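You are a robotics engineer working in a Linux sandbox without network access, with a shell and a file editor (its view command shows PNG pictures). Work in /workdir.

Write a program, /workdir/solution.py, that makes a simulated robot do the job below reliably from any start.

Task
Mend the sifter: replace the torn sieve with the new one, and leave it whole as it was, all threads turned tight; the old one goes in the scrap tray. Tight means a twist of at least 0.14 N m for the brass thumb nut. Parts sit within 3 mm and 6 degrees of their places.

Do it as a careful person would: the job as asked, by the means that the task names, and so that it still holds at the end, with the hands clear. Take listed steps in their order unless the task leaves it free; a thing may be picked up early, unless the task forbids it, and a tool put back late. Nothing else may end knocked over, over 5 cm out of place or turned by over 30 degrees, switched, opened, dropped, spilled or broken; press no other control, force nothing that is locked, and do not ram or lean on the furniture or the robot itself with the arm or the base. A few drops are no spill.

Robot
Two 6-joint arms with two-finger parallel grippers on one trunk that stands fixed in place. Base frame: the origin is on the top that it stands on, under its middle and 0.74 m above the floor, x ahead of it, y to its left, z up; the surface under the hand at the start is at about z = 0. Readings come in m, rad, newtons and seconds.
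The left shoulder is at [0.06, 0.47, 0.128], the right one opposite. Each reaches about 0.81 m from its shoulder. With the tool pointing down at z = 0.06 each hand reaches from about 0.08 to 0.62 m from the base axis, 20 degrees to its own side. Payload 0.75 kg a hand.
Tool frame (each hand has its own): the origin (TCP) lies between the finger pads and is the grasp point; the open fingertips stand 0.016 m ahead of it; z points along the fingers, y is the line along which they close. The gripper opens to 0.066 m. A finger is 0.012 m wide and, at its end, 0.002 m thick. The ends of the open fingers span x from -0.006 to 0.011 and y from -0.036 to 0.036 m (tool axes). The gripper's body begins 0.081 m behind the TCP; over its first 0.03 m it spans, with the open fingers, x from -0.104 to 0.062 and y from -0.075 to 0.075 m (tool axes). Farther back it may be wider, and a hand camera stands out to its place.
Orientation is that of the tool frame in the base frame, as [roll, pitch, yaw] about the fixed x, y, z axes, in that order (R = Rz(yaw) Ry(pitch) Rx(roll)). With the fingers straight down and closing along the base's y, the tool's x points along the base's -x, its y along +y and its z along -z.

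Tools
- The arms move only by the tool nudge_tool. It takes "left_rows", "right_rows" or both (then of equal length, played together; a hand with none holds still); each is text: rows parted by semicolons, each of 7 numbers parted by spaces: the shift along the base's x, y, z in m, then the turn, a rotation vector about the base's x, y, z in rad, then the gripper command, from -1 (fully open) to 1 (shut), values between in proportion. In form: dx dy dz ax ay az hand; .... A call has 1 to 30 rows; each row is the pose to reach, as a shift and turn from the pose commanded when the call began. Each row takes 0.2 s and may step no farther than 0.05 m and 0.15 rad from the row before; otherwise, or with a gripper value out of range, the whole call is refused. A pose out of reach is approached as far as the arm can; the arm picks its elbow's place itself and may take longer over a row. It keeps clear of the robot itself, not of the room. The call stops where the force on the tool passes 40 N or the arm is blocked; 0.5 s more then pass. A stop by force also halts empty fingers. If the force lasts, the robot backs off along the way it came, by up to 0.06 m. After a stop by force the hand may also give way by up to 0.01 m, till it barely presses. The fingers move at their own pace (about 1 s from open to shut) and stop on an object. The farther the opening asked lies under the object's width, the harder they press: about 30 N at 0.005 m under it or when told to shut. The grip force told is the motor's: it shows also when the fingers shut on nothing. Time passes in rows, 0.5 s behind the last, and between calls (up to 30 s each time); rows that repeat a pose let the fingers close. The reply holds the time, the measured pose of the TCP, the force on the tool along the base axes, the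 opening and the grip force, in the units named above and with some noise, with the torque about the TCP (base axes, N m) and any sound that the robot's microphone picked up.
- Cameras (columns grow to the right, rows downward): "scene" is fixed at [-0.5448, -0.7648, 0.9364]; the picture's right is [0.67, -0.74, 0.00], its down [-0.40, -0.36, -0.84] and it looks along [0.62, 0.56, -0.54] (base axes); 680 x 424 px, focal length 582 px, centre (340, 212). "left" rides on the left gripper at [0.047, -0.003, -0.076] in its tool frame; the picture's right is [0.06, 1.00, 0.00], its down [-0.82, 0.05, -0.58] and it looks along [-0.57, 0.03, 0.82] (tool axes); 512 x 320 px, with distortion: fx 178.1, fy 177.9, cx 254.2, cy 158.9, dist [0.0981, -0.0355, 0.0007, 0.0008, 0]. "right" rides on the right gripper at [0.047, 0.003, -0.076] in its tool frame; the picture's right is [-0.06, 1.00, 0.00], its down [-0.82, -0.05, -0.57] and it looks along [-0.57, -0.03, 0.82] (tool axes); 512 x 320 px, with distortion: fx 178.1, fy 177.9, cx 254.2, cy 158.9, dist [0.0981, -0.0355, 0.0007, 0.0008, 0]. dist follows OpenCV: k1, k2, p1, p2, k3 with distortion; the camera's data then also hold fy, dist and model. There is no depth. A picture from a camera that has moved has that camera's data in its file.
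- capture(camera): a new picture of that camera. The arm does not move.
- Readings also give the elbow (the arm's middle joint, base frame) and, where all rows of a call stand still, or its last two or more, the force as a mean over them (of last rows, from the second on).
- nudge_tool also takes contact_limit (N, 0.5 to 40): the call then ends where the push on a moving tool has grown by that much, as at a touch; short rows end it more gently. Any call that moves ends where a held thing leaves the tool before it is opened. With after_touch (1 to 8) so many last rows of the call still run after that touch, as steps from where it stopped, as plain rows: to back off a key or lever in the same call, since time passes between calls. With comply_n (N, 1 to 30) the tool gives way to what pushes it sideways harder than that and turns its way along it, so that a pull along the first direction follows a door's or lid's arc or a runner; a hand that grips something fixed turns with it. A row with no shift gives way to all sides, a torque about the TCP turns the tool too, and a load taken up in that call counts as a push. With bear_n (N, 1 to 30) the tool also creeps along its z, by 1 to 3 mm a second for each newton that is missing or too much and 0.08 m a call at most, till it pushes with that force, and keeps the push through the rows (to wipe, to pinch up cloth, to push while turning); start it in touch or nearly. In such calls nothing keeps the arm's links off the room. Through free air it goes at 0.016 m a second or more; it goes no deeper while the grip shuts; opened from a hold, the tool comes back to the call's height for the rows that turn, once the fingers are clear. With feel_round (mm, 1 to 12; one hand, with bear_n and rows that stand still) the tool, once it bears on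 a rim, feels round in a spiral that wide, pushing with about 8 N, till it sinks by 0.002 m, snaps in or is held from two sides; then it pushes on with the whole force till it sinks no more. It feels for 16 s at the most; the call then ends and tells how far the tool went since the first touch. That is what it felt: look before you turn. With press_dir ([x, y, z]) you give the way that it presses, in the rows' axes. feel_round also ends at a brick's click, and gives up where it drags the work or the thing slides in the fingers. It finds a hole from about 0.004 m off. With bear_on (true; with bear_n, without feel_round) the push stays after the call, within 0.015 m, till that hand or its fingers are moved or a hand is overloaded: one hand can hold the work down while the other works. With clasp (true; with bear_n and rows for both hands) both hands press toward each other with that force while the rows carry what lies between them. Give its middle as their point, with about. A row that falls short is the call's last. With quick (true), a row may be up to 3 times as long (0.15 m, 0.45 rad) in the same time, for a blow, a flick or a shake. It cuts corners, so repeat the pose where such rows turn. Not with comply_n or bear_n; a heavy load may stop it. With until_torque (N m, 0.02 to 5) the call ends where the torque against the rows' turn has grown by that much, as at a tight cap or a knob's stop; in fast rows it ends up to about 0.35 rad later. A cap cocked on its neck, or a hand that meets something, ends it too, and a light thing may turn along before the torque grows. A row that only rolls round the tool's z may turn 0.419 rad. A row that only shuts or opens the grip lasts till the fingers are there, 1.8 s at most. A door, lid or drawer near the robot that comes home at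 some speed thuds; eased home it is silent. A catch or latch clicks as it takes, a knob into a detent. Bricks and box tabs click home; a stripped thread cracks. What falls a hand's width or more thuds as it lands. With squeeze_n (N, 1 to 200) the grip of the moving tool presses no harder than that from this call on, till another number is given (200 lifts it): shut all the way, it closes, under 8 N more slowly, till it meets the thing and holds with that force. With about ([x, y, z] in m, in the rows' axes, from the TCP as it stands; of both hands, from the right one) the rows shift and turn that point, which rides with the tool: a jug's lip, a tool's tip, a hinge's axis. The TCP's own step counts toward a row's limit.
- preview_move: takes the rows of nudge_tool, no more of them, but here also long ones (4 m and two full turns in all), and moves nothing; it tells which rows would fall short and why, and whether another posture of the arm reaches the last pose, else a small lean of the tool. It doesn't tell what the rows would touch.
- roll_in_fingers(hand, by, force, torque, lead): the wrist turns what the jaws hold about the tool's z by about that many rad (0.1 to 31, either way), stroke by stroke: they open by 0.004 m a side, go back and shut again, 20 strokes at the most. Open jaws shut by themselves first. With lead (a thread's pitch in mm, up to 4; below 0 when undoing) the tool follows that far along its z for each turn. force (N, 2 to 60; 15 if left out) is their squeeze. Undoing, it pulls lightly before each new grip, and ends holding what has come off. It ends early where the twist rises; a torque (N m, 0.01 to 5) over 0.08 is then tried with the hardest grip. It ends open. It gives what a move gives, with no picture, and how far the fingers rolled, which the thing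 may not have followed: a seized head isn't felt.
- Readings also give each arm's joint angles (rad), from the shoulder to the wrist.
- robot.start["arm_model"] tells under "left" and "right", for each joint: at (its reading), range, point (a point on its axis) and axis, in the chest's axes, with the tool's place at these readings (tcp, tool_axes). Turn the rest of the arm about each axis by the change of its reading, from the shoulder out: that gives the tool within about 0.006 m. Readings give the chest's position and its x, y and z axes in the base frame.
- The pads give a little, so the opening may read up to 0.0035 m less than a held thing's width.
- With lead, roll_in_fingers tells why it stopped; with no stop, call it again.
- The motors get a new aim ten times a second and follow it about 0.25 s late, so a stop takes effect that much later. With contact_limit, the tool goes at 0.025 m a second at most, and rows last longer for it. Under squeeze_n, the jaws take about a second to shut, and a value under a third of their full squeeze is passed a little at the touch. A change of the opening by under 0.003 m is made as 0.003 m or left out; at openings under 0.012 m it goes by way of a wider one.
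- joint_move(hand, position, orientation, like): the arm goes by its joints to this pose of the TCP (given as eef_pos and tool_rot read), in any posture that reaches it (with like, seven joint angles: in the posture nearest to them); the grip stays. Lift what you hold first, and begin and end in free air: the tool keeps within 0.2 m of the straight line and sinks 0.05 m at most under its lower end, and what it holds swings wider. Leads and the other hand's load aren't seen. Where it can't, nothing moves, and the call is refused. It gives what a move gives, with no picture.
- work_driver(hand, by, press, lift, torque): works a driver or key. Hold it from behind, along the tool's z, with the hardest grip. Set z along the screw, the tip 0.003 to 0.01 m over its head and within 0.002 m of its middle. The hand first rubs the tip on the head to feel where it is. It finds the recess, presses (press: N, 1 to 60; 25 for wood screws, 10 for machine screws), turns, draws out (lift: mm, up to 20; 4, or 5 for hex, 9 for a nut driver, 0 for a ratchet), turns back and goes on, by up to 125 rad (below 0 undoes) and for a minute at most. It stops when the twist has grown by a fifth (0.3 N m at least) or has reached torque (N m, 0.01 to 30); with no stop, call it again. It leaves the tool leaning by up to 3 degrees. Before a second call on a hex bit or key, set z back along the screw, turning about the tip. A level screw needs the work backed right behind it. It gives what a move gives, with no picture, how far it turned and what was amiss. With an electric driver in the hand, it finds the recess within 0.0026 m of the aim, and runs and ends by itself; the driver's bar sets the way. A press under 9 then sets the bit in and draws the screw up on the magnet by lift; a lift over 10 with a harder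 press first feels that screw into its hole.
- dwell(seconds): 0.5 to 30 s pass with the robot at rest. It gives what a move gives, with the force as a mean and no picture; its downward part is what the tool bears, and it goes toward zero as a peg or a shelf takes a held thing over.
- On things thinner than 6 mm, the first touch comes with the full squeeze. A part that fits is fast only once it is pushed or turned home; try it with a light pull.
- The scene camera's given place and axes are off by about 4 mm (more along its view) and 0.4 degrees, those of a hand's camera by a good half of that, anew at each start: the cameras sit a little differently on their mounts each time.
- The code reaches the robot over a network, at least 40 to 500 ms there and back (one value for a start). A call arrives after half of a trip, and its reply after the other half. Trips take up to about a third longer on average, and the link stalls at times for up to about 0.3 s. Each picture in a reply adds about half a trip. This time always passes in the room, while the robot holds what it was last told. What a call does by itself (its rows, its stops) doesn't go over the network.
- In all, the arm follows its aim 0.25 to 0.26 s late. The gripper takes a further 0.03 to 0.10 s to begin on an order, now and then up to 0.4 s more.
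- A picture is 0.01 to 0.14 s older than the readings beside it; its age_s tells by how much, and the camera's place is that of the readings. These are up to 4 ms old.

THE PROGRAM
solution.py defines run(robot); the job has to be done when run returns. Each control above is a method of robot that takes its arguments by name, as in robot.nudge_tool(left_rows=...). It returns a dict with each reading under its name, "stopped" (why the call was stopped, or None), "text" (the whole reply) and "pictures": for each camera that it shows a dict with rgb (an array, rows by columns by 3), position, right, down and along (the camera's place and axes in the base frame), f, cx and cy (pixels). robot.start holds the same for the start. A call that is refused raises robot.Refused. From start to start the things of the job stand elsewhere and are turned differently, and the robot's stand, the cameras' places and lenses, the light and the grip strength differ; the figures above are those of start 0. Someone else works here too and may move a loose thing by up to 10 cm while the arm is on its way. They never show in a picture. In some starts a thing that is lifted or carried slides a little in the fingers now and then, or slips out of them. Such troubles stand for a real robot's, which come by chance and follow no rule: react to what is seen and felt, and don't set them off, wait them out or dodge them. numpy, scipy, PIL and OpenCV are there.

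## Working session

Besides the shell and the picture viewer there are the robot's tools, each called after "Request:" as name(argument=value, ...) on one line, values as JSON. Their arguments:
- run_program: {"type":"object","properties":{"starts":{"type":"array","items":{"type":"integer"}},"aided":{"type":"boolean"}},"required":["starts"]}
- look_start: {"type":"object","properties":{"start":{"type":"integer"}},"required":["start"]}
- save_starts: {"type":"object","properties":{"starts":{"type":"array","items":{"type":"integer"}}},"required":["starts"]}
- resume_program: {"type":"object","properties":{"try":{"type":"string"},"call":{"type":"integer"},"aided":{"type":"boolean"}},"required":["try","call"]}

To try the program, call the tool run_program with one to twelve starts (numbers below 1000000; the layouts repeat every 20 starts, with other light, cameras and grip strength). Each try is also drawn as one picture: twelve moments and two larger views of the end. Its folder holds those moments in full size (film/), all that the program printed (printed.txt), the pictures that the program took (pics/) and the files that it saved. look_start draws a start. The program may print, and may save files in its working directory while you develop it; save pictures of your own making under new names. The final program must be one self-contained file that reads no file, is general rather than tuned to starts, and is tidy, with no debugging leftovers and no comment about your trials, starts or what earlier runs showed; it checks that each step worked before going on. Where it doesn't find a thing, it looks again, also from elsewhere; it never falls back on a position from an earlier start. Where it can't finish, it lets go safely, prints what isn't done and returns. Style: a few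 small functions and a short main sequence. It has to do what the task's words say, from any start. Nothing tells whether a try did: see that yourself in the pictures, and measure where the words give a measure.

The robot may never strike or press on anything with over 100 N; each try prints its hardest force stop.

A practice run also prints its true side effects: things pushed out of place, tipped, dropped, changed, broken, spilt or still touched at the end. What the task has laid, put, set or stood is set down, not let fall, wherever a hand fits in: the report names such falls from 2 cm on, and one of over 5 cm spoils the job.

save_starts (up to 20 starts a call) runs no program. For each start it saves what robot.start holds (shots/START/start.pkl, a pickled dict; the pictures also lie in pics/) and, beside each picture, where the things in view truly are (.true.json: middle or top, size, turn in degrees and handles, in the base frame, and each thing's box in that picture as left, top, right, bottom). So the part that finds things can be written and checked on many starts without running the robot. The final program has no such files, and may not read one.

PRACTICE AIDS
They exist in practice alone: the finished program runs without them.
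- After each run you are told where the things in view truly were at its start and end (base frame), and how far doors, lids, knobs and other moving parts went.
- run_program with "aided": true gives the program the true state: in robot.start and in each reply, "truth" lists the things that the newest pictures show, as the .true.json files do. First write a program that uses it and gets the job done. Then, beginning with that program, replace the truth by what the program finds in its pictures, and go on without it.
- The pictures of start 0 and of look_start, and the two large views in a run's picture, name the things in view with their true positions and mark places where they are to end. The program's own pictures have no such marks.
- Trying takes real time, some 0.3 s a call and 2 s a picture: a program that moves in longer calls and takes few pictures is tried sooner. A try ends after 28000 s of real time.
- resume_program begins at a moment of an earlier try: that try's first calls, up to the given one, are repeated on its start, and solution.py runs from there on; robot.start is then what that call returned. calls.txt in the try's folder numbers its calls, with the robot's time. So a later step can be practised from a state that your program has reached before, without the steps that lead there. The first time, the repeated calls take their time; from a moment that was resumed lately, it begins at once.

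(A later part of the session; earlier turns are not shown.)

```bash
cd /workdir && wc -l main.py && sed -n 1,420p main.py
```

```text
1111 main.py
"""Mends the sifter: nut and sweeper off, torn sieve into the tray, new sieve in, all put back."""
from collections import namedtuple
from contextlib import suppress
from dataclasses import dataclass

import cv2
import numpy as np
from scipy.optimize import minimize
from scipy.spatial.transform import Rotation as Rot

UP = np.array([0.0, 0.0, 1.0])
FLAT = np.array([1.0, 1.0, 0.0])
LEVEL = Rot.identity()
DOWN = Rot.from_euler("xyz", [np.pi, 0, np.pi])

EDGE, STEP, BAR = 0, 1, 2  # outline marks: any edge, dark-to-light edge, middle of a yellow bar
FIXED, FIRM, LOOSE, FREE = 1e8, 3e4, 1e3, 1e2  # how firmly a fit keeps the tilt that it was given

TIP = 0.0165  # fingertips ahead of the TCP
JOINTS = [0, 1, 3, 4, 5, 6]  # the readings that belong to real joints
PLAY = np.array([0.0035, 0.012, 0.007, 0.003, 0.003, 0.004])  # lag of each joint behind its command
SWING = 2.6  # the wrist rolls this far to each side
RIM_HEIGHT = 0.1046
POST = 0.0324  # top of the post above the rim
THREAD = 0.006  # rise of the nut until it is free
CARRY = 0.175  # height at which anything passes over the sifter
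TIGHT = 0.14  # the twist that the nut must have


class Stuck(Exception):
    """The job cannot go on."""


class Slipped(Exception):
    """The hand has lost its part, or did not get it."""


# ---------------------------------------------------------------- shapes

def unit(v):
    return v / (np.linalg.norm(v, axis=-1, keepdims=True) + 1e-12)


def apart(a, b):
    return np.linalg.norm((a - b) * FLAT, axis=-1)


def turn(angle):
    return Rot.from_rotvec(angle * UP)


def leaning(yaw, lean):
    """A hand whose fingers close level and lean from the vertical, the camera's side going down."""
    return turn(yaw) * Rot.from_euler("y", -lean) * DOWN


def yaw_of(rot):
    x = rot.apply([1.0, 0, 0])
    return np.arctan2(x[1], x[0])


def swing(a, b):
    """The least rotation that takes direction a to direction b."""
    axis = np.cross(a, b)
    return Rot.from_rotvec(unit(axis) * np.arctan2(np.linalg.norm(axis), a @ b))


def ramp(x, low, high):
    return np.clip(2 * (x - low) / (high - low) - 1, -1, 1)


def ring(radius, height, n=16, kind=EDGE, width=0.0):
    """Marks along a circle. A mark is a row: point, tangent, kind, and how far outside a second edge runs."""
    a = np.linspace(0, 2 * np.pi, n, endpoint=False)
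    c, s, one = np.cos(a), np.sin(a), np.ones(n)
    return np.c_[radius * c, radius * s, height * one, -s, c, 0 * one, kind * one, width * one]


def line(a, b, n, kind):
    return np.c_[np.linspace(a, b, n), np.tile(unit(b - a), (n, 1)), np.full(n, kind), np.zeros(n)]


def square(half, n=8):
    corners = np.array([[1, 1, 0], [-1, 1, 0], [-1, -1, 0], [1, -1, 0], [1, 1, 0]]) * half
    return np.vstack([line(a, b, n + 2, EDGE)[1:-1] for a, b in zip(corners, corners[1:])])


def spokes(degrees, inner, outer, height, n):
    ways = [np.array([np.cos(a), np.sin(a), 0]) for a in np.radians(degrees)]
    return np.vstack([line(inner * w + height * UP, outer * w + height * UP, n, BAR) for w in ways])


def barrel(radius, *heights):
    return np.vstack([ring(radius, height, 8 + int(800 * radius))[:, :3] for height in heights])


def block(degrees, radii, heights, thick):
    """Points of an upright slab that runs out from the axis."""
    grid = np.meshgrid(np.linspace(*radii, 2 + int(np.ptp(radii) / 0.012)), [-thick / 2, thick / 2], heights)
    return turn(np.radians(degrees)).apply(np.stack(grid, -1).reshape(-1, 3))


def finger(width, side):
    """Corners of a finger's silhouette in the tool frame."""
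    corners = [[0.0129, 0.0088, -0.0035], [0.0089, 0, TIP], [-0.0014, 0, TIP], [-0.0117, 0.0026, -0.0135]]
    return (np.array(corners) + [0, width / 2, 0]) * [1, side, 1]


def clearance(points, pos, rot):
    """How far a hand that closes on a hub at this pose keeps from these points; negative if it meets one."""
    x, y, z = rot.inv().apply(points - pos).T
    back, y = TIP - z, np.abs(y)
    fingers = np.max([-back, -0.002 - 0.35 * back - x, x - 0.009 - 0.2 * back, 0.013 - y, y - 0.023 - 0.44 * back], 0)
    housing = np.max([z + 0.081, -0.104 - x, x - 0.07, y - 0.075], 0)
    return np.minimum(fingers, housing).min()


@dataclass(eq=False)
class Part:
    """A thing of the job. Its origin is the middle of the top of its hub or rim."""
    name: str
    radius: float
    foot: float  # its lowest point below the origin
    paint: list  # (tone, weight, marks): what it looks like from afar, the hub's colour first
    bulk: np.ndarray  # points that the hand has to keep clear of
    outline: np.ndarray = None  # its edges, for measuring from near
    pieces: list = ()  # its yellow body as convex pieces, for finding it when it has fallen over
    hub: float = 0.0  # length of its hub
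    seat: float = 0.0  # its origin above the rim when it sits on the post
    grip: float = 0.0  # how far the fingertips reach below the origin
    period: float = 0.0  # the turn in degrees after which it looks the same; 0 if it is round
    hover: tuple = (0.06, 0.02)  # the fingertips' heights above the origin for measuring it
    goal: str = ""  # where it has to end
    done: bool = False
    on_post: bool = False
    pos: np.ndarray = None
    rot: Rot = LEVEL
    heading: float = 0.0  # how it was turned on the post, None until that is seen
    rest: np.ndarray = None  # where it may be stood

    @property
    def wide(self):
        """Whether it hides the sifter's rim when held over it."""
        return self.radius > 0.065

    @property
    def points(self):
        return self.pos + self.rot.apply(self.bulk)


Fit = namedtuple("Fit", "merit share pos rot")  # share: the part of the marks that agree with the picture
Things = namedtuple("Things", "stand tray nut sweeper torn new")


def make_things():
    def hole(radius):
        return [("light", 0.4, ring(radius + 0.003, 0, 8)), ("light", -0.4, ring(radius - 0.002, 0, 8))]

    sieve = np.vstack([ring(0.014, 0, 40), ring(0.0053, 0, 16), ring(0.0665, -0.0345, 160, width=-0.0055)])
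    bars = np.vstack([spokes([90], 0.02, 0.042, -0.009, 10), spokes([30, 150, 270], 0.038, 0.055, -0.047, 10)])
    disc = np.vstack([barrel(0.014, 0, -0.02), barrel(0.0665, -0.0345)])
    pieces = [barrel(0.014, 0, -0.02), block(90, (0.012, 0.06), (-0.0115, -0.0065), 0.009)]
    for way in (30, 150, 270):
        pieces += [block(way, (0.012, 0.0295), (-0.0185, -0.0135), 0.005),
                   block(way, (0.0245, 0.0295), (-0.016, -0.028, -0.04), 0.005),
                   block(way, (0.02, 0.06), (-0.04, -0.054), 0.003)]
    stand = Part("sifter", 0.082, RIM_HEIGHT,
                 [("light", 0.8, ring(0.072, 0, 32)), ("light", -0.8, ring(0.066, 0, 32)),
                  ("grey", 0.4, ring(0.072, 0, 32)), ("grey", -0.2, ring(0.078, 0, 32)),
                  ("grey", -0.1, ring(0.088, 0))],
                 np.vstack([barrel(0.07, 0, -0.015, -0.03), barrel(0.08, -0.05, -0.07, -0.09),
                            barrel(0.014, 0, -0.015, -0.03), barrel(0.004, 0.01, 0.02, POST)]),
                 ring(0.0699, 0, 200, STEP, 0.0038), hover=(0.1, 0.06))
    tray = Part("scrap tray", 0.13, 0.03,
                [("red", 0.3, square(0.08)), ("red", 0.3, square(0.09)), ("red", -0.2, square(0.095)),
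                 ("red", -0.2, square(0.11))],
                square(0.091, 30)[:, :3], period=90, hover=(0.17,))
    nut = Part("thumb nut", 0.014, 0.014,
               [("brass", 0.5, ring(0.01, 0)), ("grey", -0.3, ring(0.023, 0)), ("brass", -0.2, ring(0.023, 0)),
                *hole(0.0032)],
               barrel(0.014, 0, -0.014),
               np.vstack([ring(0.014, 0, 60), ring(0.0032, 0, 20), ring(0.014, -0.014, 60)]),
               [barrel(0.014, 0, -0.014)],
               hub=0.014, seat=0.0344, grip=0.0095, on_post=True, goal="back on the post and tight")
    sweeper = Part("sweeper", 0.062, 0.054,
                   [("yellow", 0.2, ring(0.01, 0, 8)), ("yellow", 0.2, bars[:10:2]), ("yellow", 0.3, bars[10::3]),
                    ("grey", -0.2, ring(0.07, -0.05, 8)), *hole(0.0055)],
                   np.vstack([*pieces, block(90, (0.049, 0.061), (0.004, 0.014), 0.012)]),
                   np.vstack([ring(0.014, 0, 60), ring(0.0055, 0, 24), bars]), pieces,
                   hub=0.02, seat=0.0194, grip=0.011, period=360, heading=None, on_post=True,
                   goal="back on the new sieve")
    torn = Part("torn sieve", 0.0665, 0.04,
                [("grey", -0.1, ring(0.01, 0)), ("pale", 0.9, ring(0.054, -0.035, 24)),
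                 ("pale", -0.9, ring(0.072, -0.035, 24)), *hole(0.0053)],
                disc, sieve, hub=0.04, seat=-0.0006, grip=0.02, on_post=True, goal="in the scrap tray")
    new = Part("new sieve", 0.0665, 0.04,
               [("blue", 0.4, ring(0.01, 0)), ("grey", 0.3, ring(0.06, -0.035, 24)),
                ("grey", -0.3, ring(0.074, -0.035, 24))],
               disc, sieve, hub=0.04, seat=-0.0006, grip=0.02, goal="in the sifter")
    return Things(stand, tray, nut, sweeper, torn, new)


# ---------------------------------------------------------------- pictures

class View:
    """A hand camera's picture, taken from `place` with the picture's axes as columns of `axes`."""

    def __init__(self, picture, place, axes):
        self.place, self.axes, self.lens = place, axes, picture["dist"]
        self.focal = np.array([picture["f"], picture["fy"]])
        self.centre = np.array([picture["cx"], picture["cy"]])
        self.rgb = cv2.GaussianBlur(np.asarray(picture["rgb"], np.float32), (0, 0), 0.7)
        self.clear = np.pad(np.ones(np.subtract(self.rgb.shape[:2], 4), np.float32), 2)
        r, g, b = np.moveaxis(np.log(self.rgb + 10), 2, 0)
        self.tone = {"yellow": ramp(g - b, 0.42, 0.7), "red": ramp(r - g, 0.33, 0.48), "blue": ramp(b - r, 0.2, 0.5),
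                     "grey": ramp(np.hypot(r - g, g - b - 0.03), 0.27, 0.15), "pale": ramp(r - b, 0.7, 0.0), "light": g}
        glare = ramp(self.rgb[..., 1], 210, 240)
        self.tone["brass"] = np.maximum(self.tone["yellow"], glare)
        self.tone["body"] = np.maximum(ramp(2 * g - r - b, 0.22, 0.42), np.minimum(glare, 0))

    def project(self, points):
        x, y, z = np.moveaxis((points - self.place) @ self.axes, -1, 0)
        x, y = x / np.maximum(z, 1e-3), y / np.maximum(z, 1e-3)
        r = np.minimum(x * x + y * y, 2.6)
        k1, k2, p1, p2, k3 = self.lens
        gain = 1 + r * (k1 + r * (k2 + r * k3))
        return np.stack([x * gain + 2 * p1 * x * y + p2 * (r + 2 * x * x),
                         y * gain + p1 * (r + 2 * y * y) + 2 * p2 * x * y], -1) * self.focal + self.centre

    @staticmethod
    def sample(image, pixels):
        return cv2.remap(image, pixels.astype(np.float32), None, cv2.INTER_LINEAR)

    def seen(self, pixels):
        return self.sample(self.clear, pixels[None])[0] > 0.99

    def hide(self, polygon):
        polygon = np.clip(polygon, -2000, 2000).round().astype(np.int32)
        cv2.fillPoly(self.clear, [polygon], 0)
        cv2.polylines(self.clear, [polygon], True, 0, 4)

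    def hide_body(self, points):
        self.hide(cv2.convexHull(self.project(points).astype(np.float32)))

    def search(self, paint, around, half, rots):
        """Best score, place and rotation for a paint within a level square."""
        span = np.linspace(-half, half, 1 + 2 * min(round(half / 0.002), 80 if len(rots) == 1 else 36))
        grid = around + np.stack(np.meshgrid(span, span, [0.0]), -1).reshape(-1, 3)
        tones = {tone: np.dstack([self.tone[tone] * self.clear, self.clear]) for tone, _, _ in paint}
        found = []
        for rot in rots:
            score, shown = 0, 1
            for tone, weight, marks in paint:
                total, share = self.sample(tones[tone], self.project(grid[:, None] + rot.apply(marks[:, :3]))).mean(1).T
                score, shown = score + weight * total / (share + 1e-6), np.minimum(shown, share)
            score = score * np.clip(shown / 0.3 - 0.7, 0, 1)
            found.append((score.max(), grid[score.argmax()], rot))
        return max(found, key=lambda f: f[0])

    def trace(self, outline, pos, rot, reach):
        """Looks for each mark within `reach` pixels across its line."""
        points, tangents, bars = pos + rot.apply(outline[:, :3]), rot.apply(outline[:, 3:6]), outline[:, 6] == BAR
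        pixels = self.project(points)
        second = self.project(points + np.cross(tangents, rot.apply(UP)) * outline[:, 7:])
        normals = unit(self.project(points + 1e-4 * tangents) - pixels)[:, ::-1] * [-1, 1]
        steps = np.arange(-reach, reach + 0.01, 0.25)
        across = normals[:, None] * steps[:, None]

        def rise(start):
            middle, half = start[:, None] + across, normals[:, None] / 2
            return self.sample(self.rgb, middle + half) - self.sample(self.rgb, middle - half)

        own, other = rise(pixels), rise(second)
        own = np.where(outline[:, 6:7] == STEP, np.maximum(own.mean(2), 0), np.sqrt(np.mean(own ** 2, 2)))
        other = np.where(outline[:, 7:] == 0, own, np.sqrt(np.mean(other ** 2, 2)))
        strength = (np.sqrt(own) + np.sqrt(other)) ** 2 / 4
        if bars.any():
            yellow = cv2.GaussianBlur(self.tone["yellow"], (0, 0), 2.5)
            strength[bars] = 20 * self.sample(yellow, pixels[bars, None] + across[bars]) + 15
        best = np.argmax(strength * (1 - 0.4 * ~bars[:, None] * (steps / reach) ** 2), 1)
        peak = strength[np.arange(len(best)), best]
        weight = (np.abs(steps - steps[best, None]) < 1.3) * np.maximum(strength - 0.6 * peak[:, None], 0)
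        found = pixels + normals * (weight @ steps / (weight.sum(1) + 1e-9))[:, None]
        visible = self.seen(pixels) & self.seen(second)
        ok = visible & self.seen(found) & (peak > 2) & (best > 0) & (best < len(steps) - 1)
        return found, normals, peak, visible, ok

    def fit(self, outline, pos, rot, stiff, reaches=(6, 4, 3, 2)):
        """Fits an outline to the picture, starting from a pose."""
        eye = rot.inv().apply(self.place - pos)
        at_top = outline[:, :3] + (eye - outline[:, :3]) * outline[:, 2:3] / (outline[:, 2:3] - eye[2])
        behind_hub = (outline[:, 2] < -0.008) & (apart(at_top, 0) < 0.0155)
        outline = outline[~behind_hub]
        prior, x = np.array([100, 100, 100, stiff, stiff, FREE if BAR in outline[:, 6] else FIXED]), np.zeros(6)

        def pose(x):
            return pos + x[:3], rot * Rot.from_rotvec(x[3:])

        def miss(x):
            p, r = pose(x)
            return np.sum((self.project(p + r.apply(outline[ok, :3])) - found[ok]) * normals[ok], 1)

        for reach in reaches:
            found, normals, peak, visible, ok = self.trace(outline, *pose(x), reach)
            if ok.sum() < 12:
                return Fit(0.0, 0.0, pos, rot)
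            for _ in range(4):
                m = miss(x)
                jac = np.stack([(miss(x + d) - m) / 1e-5 for d in np.eye(6) * 1e-5], 1)
                trusted = jac.T / (1 + (m / (0.2 * reach)) ** 2)
                x = x - np.linalg.solve(trusted @ jac + np.diag(prior), trusted @ m + prior * x)
        agree = (np.abs(miss(x)) < 0.7) / max(visible.sum(), len(outline) / 5)
        return Fit(agree @ np.sqrt(peak[ok]), agree.sum(), *pose(x))

    def best_fit(self, outline, guesses, stiff):
        return max((self.fit(outline, pos, rot, stiff) for pos, rot in guesses), key=lambda fit: fit.merit)

    def overlap(self, pieces):
        """How much more of the silhouette of these convex pieces is yellow than not, and its size, in pixels."""
        silhouette = np.zeros(self.clear.shape, np.uint8)
        pixels = (8 * self.project(np.vstack(pieces))).astype(np.int32)
        for corners in np.split(pixels, np.cumsum([len(piece) for piece in pieces[:-1]], dtype=int)):
            cv2.fillConvexPoly(silhouette, cv2.convexHull(corners), 1, shift=3)
        inside = np.flatnonzero(silhouette.view(bool))
        return self.tone["body"].take(inside) @ self.clear.take(inside), len(inside)

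    def along_ray(self, pos, heights):
        """Points that look like `pos` but lie higher or lower."""
        ray = (self.place - pos) / (self.place - pos)[2]
        return [pos + ray * height for height in heights]


def fit_body(views, part, pos, rot, step, tries, turning=True):
    """Shifts and turns a part until its silhouette covers the most yellow in these views."""
    middle = part.bulk.mean(0)

    def pose(x):
        turned = rot * Rot.from_rotvec(turning * x[3:] / part.radius)
        return pos + x[:3] + rot.apply(middle) - turned.apply(middle), turned

    def cover(x):
        shift, turned = pose(x)
        pieces = [shift + piece @ turned.as_matrix().T for piece in part.pieces]
        return np.sum([view.overlap(pieces) for view in views], 0)

    options = {"initial_simplex": step * np.eye(7, 6, -1), "maxfev": tries}
    best = minimize(lambda x: -cover(x)[0], np.zeros(6), method="Nelder-Mead", options=options).x
    yellow, area = cover(best)
    return Fit(yellow, yellow / (area + 1), *pose(best))


def search_body(views, part, low, high):
    """The best fit of a part in any attitude, starting from the most yellow spots within a box."""
    rng = np.random.default_rng(0)
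    spots = rng.uniform(low, high, (30000, 1, 3))
    blurred = [cv2.GaussianBlur(view.tone["yellow"] * view.clear, (0, 0), 120 * part.radius) for view in views]
    yellow = sum(view.sample(image, view.project(spots))[:, 0] for view, image in zip(views, blurred))
    starts = zip(spots[np.argsort(-yellow)[:50].repeat(30), 0], Rot.random(1500, random_state=rng))
    fits = [fit_body(views, part, spot - rot.apply(part.bulk.mean(0)), rot, 0, 1) for spot, rot in starts]
    for keep, thirds, step, tries in ((80, 1, 0.012, 80), (8, 3, 0.008, 200), (3, 1, 0.003, 300)):
        fits = [fit_body(views, part, fit.pos, fit.rot * turn(k * 2 * np.pi / 3), step, tries)
                for fit in sorted(fits, key=lambda fit: -fit.merit)[:keep] for k in range(thirds)]
    return max(fits, key=lambda fit: fit.merit)


# ---------------------------------------------------------------- arms

class Arm:
    """One arm. Poses are its readings, with the lean of the readings against the true vertical taken out."""

    def __init__(self, robot, side):
        self.robot, self.side, self.sign = robot, side, 1 if side == "left" else -1
        self.model, self.chest = robot.start["arm_model"][side], np.array(robot.start["chest position"])
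        self.note(robot.start)
        self.shoulder = np.array([0.06, 0.47 * self.sign, 0.128])
        self.camera = np.array([0.047, -0.003 * self.sign, -0.075])
        self.hand = -1.0
        self.aim = -UP  # commanded direction of the fingers
        self.slack = np.zeros(6)  # how far each joint's command leads the joint
        self.tilt = LEVEL  # correction of the readings
        self.floor = 0.0  # height of the table in the readings
        self.load = None  # the held part; `hold` is its pose in the tool frame
        self.hold = None
        self.clamped = 0.0  # the opening when it was taken

    def note(self, reply):
        def reading(name):
            return np.array(reply[f"{self.side}_{name}"])
        self.pos, self.read = reading("eef_pos"), Rot.from_euler("xyz", reading("tool_rot"))
        self.joints, self.width = reading("joint angles")[JOINTS], float(reading("width"))
        self.reply = reply  #dbg

    @property
    def rot(self):
        return self.tilt * self.read

    def forward(self, joints):
        """Place, rotation and Jacobian of the tool at these joint angles."""
        at, points, axes = (np.array(self.model[key])[JOINTS] for key in ("at", "point", "axis"))
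        rot, shift = LEVEL, self.chest
        for i, angle in enumerate(joints - at):
            axes[i], points[i] = rot.apply(unit(axes[i])), rot.apply(points[i]) + shift
            joint = Rot.from_rotvec(axes[i] * angle)
            rot, shift = joint * rot, joint.apply(shift - points[i]) + points[i]
        pos = rot.apply(self.model["tcp"]) + shift
        return pos, rot, np.vstack([np.cross(axes, pos - points).T, axes.T])

    def jacobian_after(self, step):
        joints = self.joints.copy()
        pos, rot, jac = self.forward(joints)
        goal, goal_rot = pos + step[:3], Rot.from_rotvec(step[3:]) * rot
        for _ in range(12):
            rest = np.r_[goal - pos, (goal_rot * rot.inv()).as_rotvec()]
            joints += np.clip(np.linalg.solve(jac.T @ jac + 1e-4 * np.eye(6), jac.T @ rest), -0.3, 0.3)
            pos, rot, jac = self.forward(joints)
        return jac

    def attitude(self, *places, yaw=0.0):
        """Fingers down and camera to the outside, leaning just enough to reach all these places."""
        for lean in np.arange(0, 0.75, 0.05):
```

```bash
cd /workdir && sed -n 420,800p main.py
```

```text
        for lean in np.arange(0, 0.75, 0.05):
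            wrist = 0.2 * np.array([0, self.sign * np.sin(lean), np.cos(lean)])
            if all(np.linalg.norm(place + wrist - self.shoulder) < 0.58 for place in places):
                break
        return leaning(yaw - self.sign * np.pi / 2, lean)

    def written(self, rows):
        return {f"{self.side}_rows": ";".join(" ".join(f"{v:.5f}" for v in [*row, self.hand]) for row in rows)}

    def send(self, rows, **options):
        """Plays rows; gives the reason if they were stopped."""
        sag = self.aim - self.read.apply(UP)
        reply = self.robot.nudge_tool(**self.written(rows), **options)
        self.note(reply)
        self.aim = Rot.from_rotvec(rows[-1][3:]).apply(self.aim)
        if reply["stopped"]: log("    stopped:", reply["stopped"], self.pos * 1e3, reply[self.side + "_wrist_force"])  #dbg
        stopped = reply["stopped"] or ""
        if "now the measured one" in stopped or self.aim @ self.read.apply(UP) < np.cos(0.06):
            self.aim, self.slack = unit(self.read.apply(UP) + sag), np.zeros(6)
        if self.load and self.width < self.clamped - 0.007:
            raise Slipped
        return stopped

    def gap(self, pos, rot):
        return np.r_[pos - self.pos, (self.tilt.inv() * rot * self.read.inv()).as_rotvec()]

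    def reaches(self, rot, *places):
        reply = self.robot.preview_move(**self.written([self.gap(pos, rot) for pos in places]))
        return "fall short" not in reply["text"]

    def blocked(self, pos, rot, limits):
        """Moves slowly to a pose; tells whether something is in the way. Friction may pass the lower limits."""
        return all(self.move(pos, rot, pace=0.005, contact_limit=limit) for limit in limits)

    def move(self, pos, rot=None, pace=0.03, **options):
        """Moves in a straight line, allowing for the lag of joints that turn round."""
        gap = self.gap(pos, self.rot if rot is None else rot)
        jac = self.jacobian_after(gap)
        change = np.linalg.lstsq(jac, gap, rcond=None)[0]
        moving = np.abs(change) > [0.002, 0.003, 0.004, 0.004, 0.004, 0.006]
        take = moving * (0.8 * PLAY * np.sign(change) - self.slack)
        self.slack += take
        n = int(np.clip(np.ceil(max(np.linalg.norm(gap[:3]) / pace, np.linalg.norm(gap[3:]) / 0.11)), 1, 29))
        return self.send([gap * min(k / n, 1) + jac @ take for k in range(1, n + 2)], **options)

    def trim(self, goal, within, point=np.zeros(3)):
        """Brings a point of the tool over a place with the wrist alone, which has the least lag."""
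        for _ in range(5):
            off = (goal - self.pos - self.rot.apply(point))[:2]
            if np.linalg.norm(off) < within:
                break
            wrist = self.forward(self.joints)[2][:, 3:5]
            change = np.linalg.solve((wrist[:3] + np.cross(wrist[3:].T, self.rot.apply(point)).T)[:2], off)
            take = (np.abs(change) > 0.001) * (0.002 * np.sign(change) - self.slack[3:5])
            self.slack[3:5] += take
            self.send([wrist @ np.clip(0.8 * change + take, -0.03, 0.03)] * 2)
        log("    trimmed", (goal - self.pos - self.rot.apply(point)) * 1e3)  #dbg

    def settle(self, pos, rot, within):
        """Closes in on a pose."""
        for _ in range(4):
            gap = self.gap(pos, rot)
            if np.linalg.norm(gap[:2]) < 0.0015 and abs(gap[2]) < 0.0015 and np.linalg.norm(gap[3:]) < 0.012:
                break
            self.move(pos, rot)
        self.trim(pos, within)

    def travel(self, pos, rot, height=0.2, **options):
        """Goes to a pose, crossing over no lower than `height`."""
        if apart(pos, self.pos) > 0.04 or (rot * self.rot.inv()).magnitude() > 0.8:
            above = self.pos * FLAT + height * UP
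            if self.pos[2] < height - 0.01:
                self.move(above, self.rot if self.load else self.attitude(above))
            if pos[2] < height - 0.01:
                self.move(pos * FLAT + height * UP, rot)
        self.move(pos, rot, **options)

    def go_home(self):
        self.travel(np.array([0.2, 0.3 * self.sign, 0.3]), DOWN, 0.22)

    def wound(self):
        """How far the wrist is rolled from its middle, about the fingers' direction."""
        return self.joints[5] * np.sign(self.forward(self.joints)[2][3:, 5] @ self.aim)

    def roll(self, angle, pace=0.41, **options):
        n = int(np.ceil(abs(angle) / pace)) or 1
        return self.send([np.r_[0, 0, 0, self.aim * angle * k / n] for k in range(1, n + 1)], **options)

    def wind(self, to):
        """Rolls the open hand to a wrist angle. A wobble shows how far `aim` was off, and corrects it."""
        before, angle = self.read.apply(UP), to - self.wound()
        self.roll(angle)
        wobble = self.read.apply(UP) - before
        log("  wobble", wobble * 1e3, "%.1f" % angle)  #dbg
        if abs(angle) > 1.5 and np.linalg.norm(wobble) > 0.017:
            self.aim = unit(self.aim + (wobble - np.cross(self.aim, wobble) / np.tan(angle / 2)) / 2)

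    def open(self, width):
        self.load, self.hand = None, 1 - 2 * width / 0.066
        self.send([np.zeros(6)] * 2)

    def let_go(self, rise):
        self.open(0.05)
        self.move(self.pos + rise * UP, pace=0.012)

    def shut(self, force, least=0.02):
        """Shuts the fingers on a nut or hub."""
        self.hand = 1.0
        self.send([np.zeros(6)] * 2, squeeze_n=force)
        self.clamped = self.width
        if not least < self.width < 0.032:
            raise Slipped

    def take(self, part, least=0.02):
        self.shut(20, least)
        self.load, self.hold = part, (self.rot.inv().apply(part.pos - self.pos), self.rot.inv() * part.rot)

    def snap(self):
        picture = self.robot.capture(camera=self.side)["pictures"][self.side]
        axes = self.tilt * Rot.from_matrix(np.array([picture["right"], picture["down"], picture["along"]]).T)
        return View(picture, self.pos + self.rot.apply(self.camera), axes.as_matrix())

    def look(self):
        """A view with the fingers masked."""
        view = self.snap()
        for side in (1, -1):
            back, a, b, heel = view.project(self.pos + self.rot.apply(finger(self.width, side)))
            back, heel, far = a + 2.6 * (back - a), b + 6 * (heel - b), [900 * side, 0]
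            view.hide(np.array([back + far, back, a, b, heel, heel + far]))
        return view

    def calibrate(self):
        """Finds where the camera sits on the hand from the outline of the fingertips; tells whether it did."""
        view, outline = self.snap(), []
        for side in (1, -1):
            corners = finger(self.width, side)[::side]
            outline += [line(a, b, n, STEP)[2:-1] for a, b, n in zip(corners, corners[1:], (24, 12, 24))]
        shifts = [self.rot.apply([x, y, 0]) for x in np.linspace(-0.008, 0.008, 5) for y in np.linspace(-0.008, 0.008, 5)]
        _, share, pos, _ = view.best_fit(np.vstack(outline), [(self.pos + shift, self.rot) for shift in shifts], FIXED)
        if share > 0.6:
            self.camera = self.camera - self.rot.inv().apply(pos - self.pos)
        log("camera", self.side, self.camera * 1e3, "%.2f" % share)  #dbg
        return share > 0.6

    def carrying(self, pos, rot):
        """The tool pose that puts the held part at this pose."""
        tool = rot * self.hold[1].inv()
        return pos - tool.apply(self.hold[0]), tool

    def look_at_load(self):
        """Measures how the part lies in the fingers; gives the view with the part masked."""
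        view, part = self.look(), self.load
        pos, rot = self.pos + self.rot.apply(self.hold[0]), self.rot * self.hold[1]
        fit = view.fit(part.outline, pos, rot, LOOSE, (4, 3, 2))
        if fit.share < 0.7:
            pivot = self.pos + self.rot.apply([0.003, 0, 0.01])
            turns = [Rot.from_rotvec(self.rot.apply([0, angle, 0])) for angle in (0, -0.15, 0.15, -0.35, 0.35)]
            guesses = [(pivot + t.apply(pos - pivot) + dz * UP, t * rot) for t in turns for dz in (0, -0.004, -0.008, 0.004)]
            fit = view.best_fit(part.outline, guesses, LOOSE)
        if fit.share > 0.45:
            pos, rot = fit.pos, fit.rot
            self.hold = self.rot.inv().apply(pos - self.pos), self.rot.inv() * rot
        log("  held", part.name, "q %.2f" % fit.share, self.hold[0] * 1e3, rot.as_rotvec(degrees=True), "w %.4f" % self.width)  #dbg
        part.pos = pos
        view.hide_body(pos + rot.apply(part.outline[part.outline[:, 6] != BAR, :3]))
        return view


# ---------------------------------------------------------------- finding things

def rotations(part, step):
    return [turn(a) for a in np.radians(np.arange(-part.period / 2, part.period / 2, step))] or [LEVEL]


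def twin(part, things):
    """What has to be masked so that nut and sweeper are not taken for each other."""
    other = things.sweeper if part is things.nut else things.nut
    return things.stand if other.on_post else other


def glimpse(arm, part, things, around, half):
    """Looks for a thing standing on the table within `half` of a place; gives the view if it is there."""
    view, stand = arm.look(), things.stand
    if part is things.nut:
        view.hide_body(twin(part, things).points)
    if part is not stand:
        view.hide_body(stand.pos + np.vstack([barrel(0.082, -RIM_HEIGHT), barrel(0.075, 0), barrel(0.06, 0.035)]))
    floors = (0, -0.008, 0.008) if arm.tilt is LEVEL else (arm.floor,)
    score, pos, rot = max((view.search(part.paint, around * FLAT + (floor + part.foot) * UP, half, rotations(part, 5))
                           for floor in floors), key=lambda found: found[0])
    log("  glimpse", part.name, "s %.2f" % score, pos * 1e3, "%.0f" % np.degrees(yaw_of(rot)))  #dbg
    if score > 0.45:
        part.pos, part.rot = pos, rot
        return view


def measure(view, part, stiff, *hints):
    """Refines the pose of a thing from near; tells whether its outline is there."""
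    places = [*view.along_ray(part.pos, (0, -0.007, 0.007)), *hints]
    fit = view.best_fit(part.outline, [(place, part.rot) for place in places], stiff)
    again = view.best_fit(part.outline, [(fit.pos + step, part.rot) for step in ring(0.004, 0, 4)[:, :3]], stiff)
    _, share, pos, rot = max(fit, again, key=lambda fit: fit.merit)
    log("  measure", part.name, "q %.2f" % share, pos * 1e3, rot.as_rotvec(degrees=True))  #dbg
    found = share > 0.55 and abs(pos[2] - part.pos[2]) < 0.018
    if found:
        part.pos, part.rot = pos, rot
    return found


def level(arm, stand):
    """Takes the sifter's measured axis as the true vertical."""
    fix = swing(stand.rot.apply(UP), UP)
    arm.tilt = fix * arm.tilt
    stand.pos, stand.rot = arm.pos + fix.apply(stand.pos - arm.pos), LEVEL
    arm.floor = stand.pos[2] - RIM_HEIGHT
    log("  level", arm.side, stand.pos * 1e3, arm.tilt.as_rotvec(degrees=True))  #dbg


def close_in(arm, part, things, heights):
    """Lowers the open hand over a thing, measuring it at each height; tells whether it stayed in sight."""
    for height in heights:
        over = part.pos * FLAT + (arm.floor + part.foot + TIP + height) * UP
        arm.travel(over, arm.attitude(over, yaw=yaw_of(part.rot)), contact_limit=20)
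        before, stiff = part.pos, FREE if part is things.stand else FIRM
        view = glimpse(arm, part, things, before, 0.04)
        if not view or part.outline is not None and not measure(view, part, stiff, before):
            return False
        if part is things.stand:
            level(arm, part)
    return True


def vantages(arm, part):
    """Hand poses to look from, each with the square to search: near the last known place first, then all over."""
    if part.pos is not None:
        for out, height in ((0.4 * part.radius, 0.23), (0.11, 0.26), (-0.07, 0.26)):
            pos = part.pos * FLAT + [0, out * arm.sign, height]
            yield pos, arm.attitude(pos), part.pos, 0.14
    for x, y in ((0.24, 0.13), (0.1, 0.22), (0.3, 0.3), (0.18, 0.06)):
        yield np.array([x, y * arm.sign, 0.29]), DOWN, np.array([0.22, 0.12 * arm.sign, 0]), 0.26


def find(arm, part, things):
    """Finds a thing that stands on the table, and ends with the hand over it."""
    known, low = part.pos, arm.pos[2] < part.foot + part.hover[0] + TIP
    if known is not None and low and apart(known, arm.pos) < 0.03 and close_in(arm, part, things, part.hover[-1:]):
        return
    part.pos = known
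    for pos, rot, around, half in 2 * list(vantages(arm, part)):
        arm.travel(pos, rot)
        if glimpse(arm, part, things, around, half) and close_in(arm, part, things, part.hover):
            return
    part.pos = known
    raise Stuck(f"the {part.name} was not found")


def look_fallen(arm, part, things):
    """A view for finding a fallen part. If it shows the sifter, its place is made to agree with that."""
    view, stand = arm.look(), things.stand
    _, share, pos, _ = view.fit(stand.outline, stand.pos, LEVEL, FIXED)
    if share > 0.6 and apart(stand.pos, arm.pos) < 0.13:
        view.place = view.place + stand.pos - pos
    view.hide_body(twin(part, things).points)
    return view


def seek_fallen(arm, part, things, around, half, height):
    """Looks from four sides for a part in any attitude within `half` of a place; gives the views if it is there."""
    views, around = [], around * FLAT + arm.floor * UP
    for x, out in ((1, 0.3), (0, 1.1), (-1, 0.3), (0, -0.3)):
        pos = around + np.array([x, out * arm.sign, 0]) * (0.035 + half / 4) + height * UP
        arm.travel(pos, arm.attitude(pos), height)
        views.append(look_fallen(arm, part, things))
    front = things.stand.pos[0] + 0.1  # the leaflet stands beyond
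    high = np.minimum(around + [half, half, 0.16], [front, 1, 1])
    _, share, pos, rot = search_body(views, part, around - half * FLAT, high)
    log("  fallen", part.name, "q %.2f" % share, pos * 1e3, "axis", rot.apply(UP))  #dbg
    if share > 0.4 and pos[0] < front and pos[2] > arm.floor - 0.01:
        if part is things.nut and abs(rot.apply(UP)[2]) > 0.8:  # it lies on either face
            pos, rot = pos + (UP - rot.apply(UP)) * part.hub / 2, LEVEL
        part.pos, part.rot = pos, rot
        return views


def seen_on_post(view, part, stand):
    """Whether a part sits on the post; if so, notes its pose."""
    seat = stand.pos + part.seat * UP
    rot = view.search(part.paint, seat, 0, rotations(part, 3))[2]
    guesses = [(seat + rise * UP, rot) for rise in (0, 0.003, 0.006, 0.012, 0.02)]
    _, share, pos, rot = view.best_fit(part.outline, guesses, FIRM)
    colour = view.search(part.paint[:1], pos - 0.6 * part.hub * UP, 0, [rot])[0]
    log("  on post?", part.name, "q %.2f s %.2f" % (share, colour), (pos - seat) * 1e3, "%.1f" % np.degrees(yaw_of(rot)))  #dbg
    part.on_post = share > 0.55 and colour > 0 and apart(pos, seat) < 0.003 and pos[2] > seat[2] - 0.006
    if part.on_post:
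        part.pos, part.rot = stand.pos * FLAT + pos[2] * UP, rot
    return part.on_post


# ---------------------------------------------------------------- handling

def grip_point(part, rot):
    """Where the TCP is when a hand turned like this holds the part by its hub."""
    return part.pos - part.rot.apply(part.grip / 2 * UP) - rot.apply([0.003, 0, TIP - part.grip / 2])


def obstacles(arm, part, things):
    table = np.mgrid[-0.1:0.5:0.015, -0.45:0.45:0.015, 0:1].reshape(3, -1).T + arm.floor * UP
    return np.vstack([table, *(thing.points for thing in things if thing is not part and thing.pos is not None)])


def choose(arm, options, points, rise):
    """Of (cost, pos, rot) options for the hand, a cheap one that is clear of the points and in reach."""
    ranked = sorted(options, key=lambda option: 0.004 * option[0] - min(clearance(points, *option[1:]), 0.008))
    for cost, pos, rot in ranked[:150]:
        if arm.reaches(rot, pos + rise * UP, pos):
            log("  chose %.2f" % cost, "clear %.1f" % (1e3 * clearance(points, pos, rot)), pos * 1e3, "z", rot.apply(UP), "x", rot.apply([1, 0, 0]), "of %d" % len(options))  #dbg
            return pos, rot
    raise Stuck("a part lies out of reach")


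def choose_grip(arm, part, things, grips, rise):
    """Of (cost, rot) grips, one that keeps clear of the other things and of the part's own limbs."""
    points = np.vstack([obstacles(arm, part, things), part.points[apart(part.bulk, 0) > 0.015]])
    return choose(arm, [(cost, grip_point(part, rot), rot) for cost, rot in grips], points, rise)


def pick(arm, part, things):
    """Takes an upright part by its hub and lifts it high enough to pass over the sifter."""
    stand, raised = things.stand, arm.floor + CARRY + part.foot
    ends = [place * FLAT + (raised - part.grip + TIP) * UP for place in (part.pos, stand.pos)]
    rot = arm.attitude(*ends, yaw=yaw_of(part.rot))
    if not part.on_post:
        part.rest = part.pos - (arm.floor + part.foot) * UP
        if not part.wide:
            _, rot = choose_grip(arm, part, things, [(abs(a), turn(a) * rot) for a in np.linspace(-1.2, 1.2, 13)], 0.03)
    pos = grip_point(part, rot)
    lift = pos - part.pos[2] * UP
    log("pick", part.name, arm.side, pos * 1e3)  #dbg
    arm.move(pos + (part.grip + 0.008) * UP, rot)
    arm.move(pos + 0.001 * UP, rot, pace=0.008)
    arm.settle(pos, rot, 0.001)
    arm.take(part)
    arm.look_at_load()
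    off_post = lift + (stand.pos[2] + POST + part.hub + 0.004) * UP
    if part.on_post and arm.blocked(off_post, rot, (14, 18, 22)):
        raise Slipped
    arm.move(lift + raised * UP, rot, pace=0.015)
    part.on_post = False
    arm.look_at_load()


def slanting_grips(arm, part):
    """(cost, rot) grips on a tilted part: across its hub, best along its axis, or else on a nut's two faces."""
    yaws = np.arange(0, 2 * np.pi, 0.2)
    grips = [(0.3 * abs(slant) + 2 * max(abs(slant) - 1, 0), part.rot * leaning(yaw, slant))
             for yaw in yaws for slant in np.arange(-2.7, 2.8, 0.15)]
    if not part.period:
        grips += [(2.5, part.rot * Rot.from_euler("xz", [side, yaw])) for yaw in yaws for side in (-1.57, 1.57)]
    for cost, rot in grips:
        lean, roundabout = np.arccos(-rot.apply(UP)[2]), (rot * arm.attitude().inv()).magnitude()
        if lean < 1:
            yield cost + 0.5 * lean + 0.3 * roundabout, rot


def pick_fallen(arm, part, things, views):
    """Takes a tilted part, measuring it once more from near, and lifts it clear."""
    rise = arm.floor + CARRY - part.points[:, 2].min()
    pos, rot = choose_grip(arm, part, things, slanting_grips(arm, part), rise)
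    arm.travel(pos - rot.apply(0.08 * UP), rot, 0.225)
    arm.open(0.042)
    arm.move(pos - rot.apply(0.035 * UP), rot, pace=0.012, contact_limit=20)
    near = look_fallen(arm, part, things)
    _, share, part.pos, _ = fit_body([near, near, *views], part, part.pos, part.rot, 0.003, 200, turning=False)
    log("  near q %.2f" % share, part.pos * 1e3, "axis", part.rot.apply(UP))  #dbg
    pos = grip_point(part, rot)
    arm.settle(pos - rot.apply(0.03 * UP), rot, 0.0015)
    if share < 0.4 or arm.blocked(pos, rot, (10, 14)) and np.linalg.norm(pos - arm.pos) > 0.006:
        raise Slipped
    arm.trim(pos, 0.0015)
    arm.take(part, 0.009)
    arm.move(pos + rise * UP, rot, pace=0.01)
```

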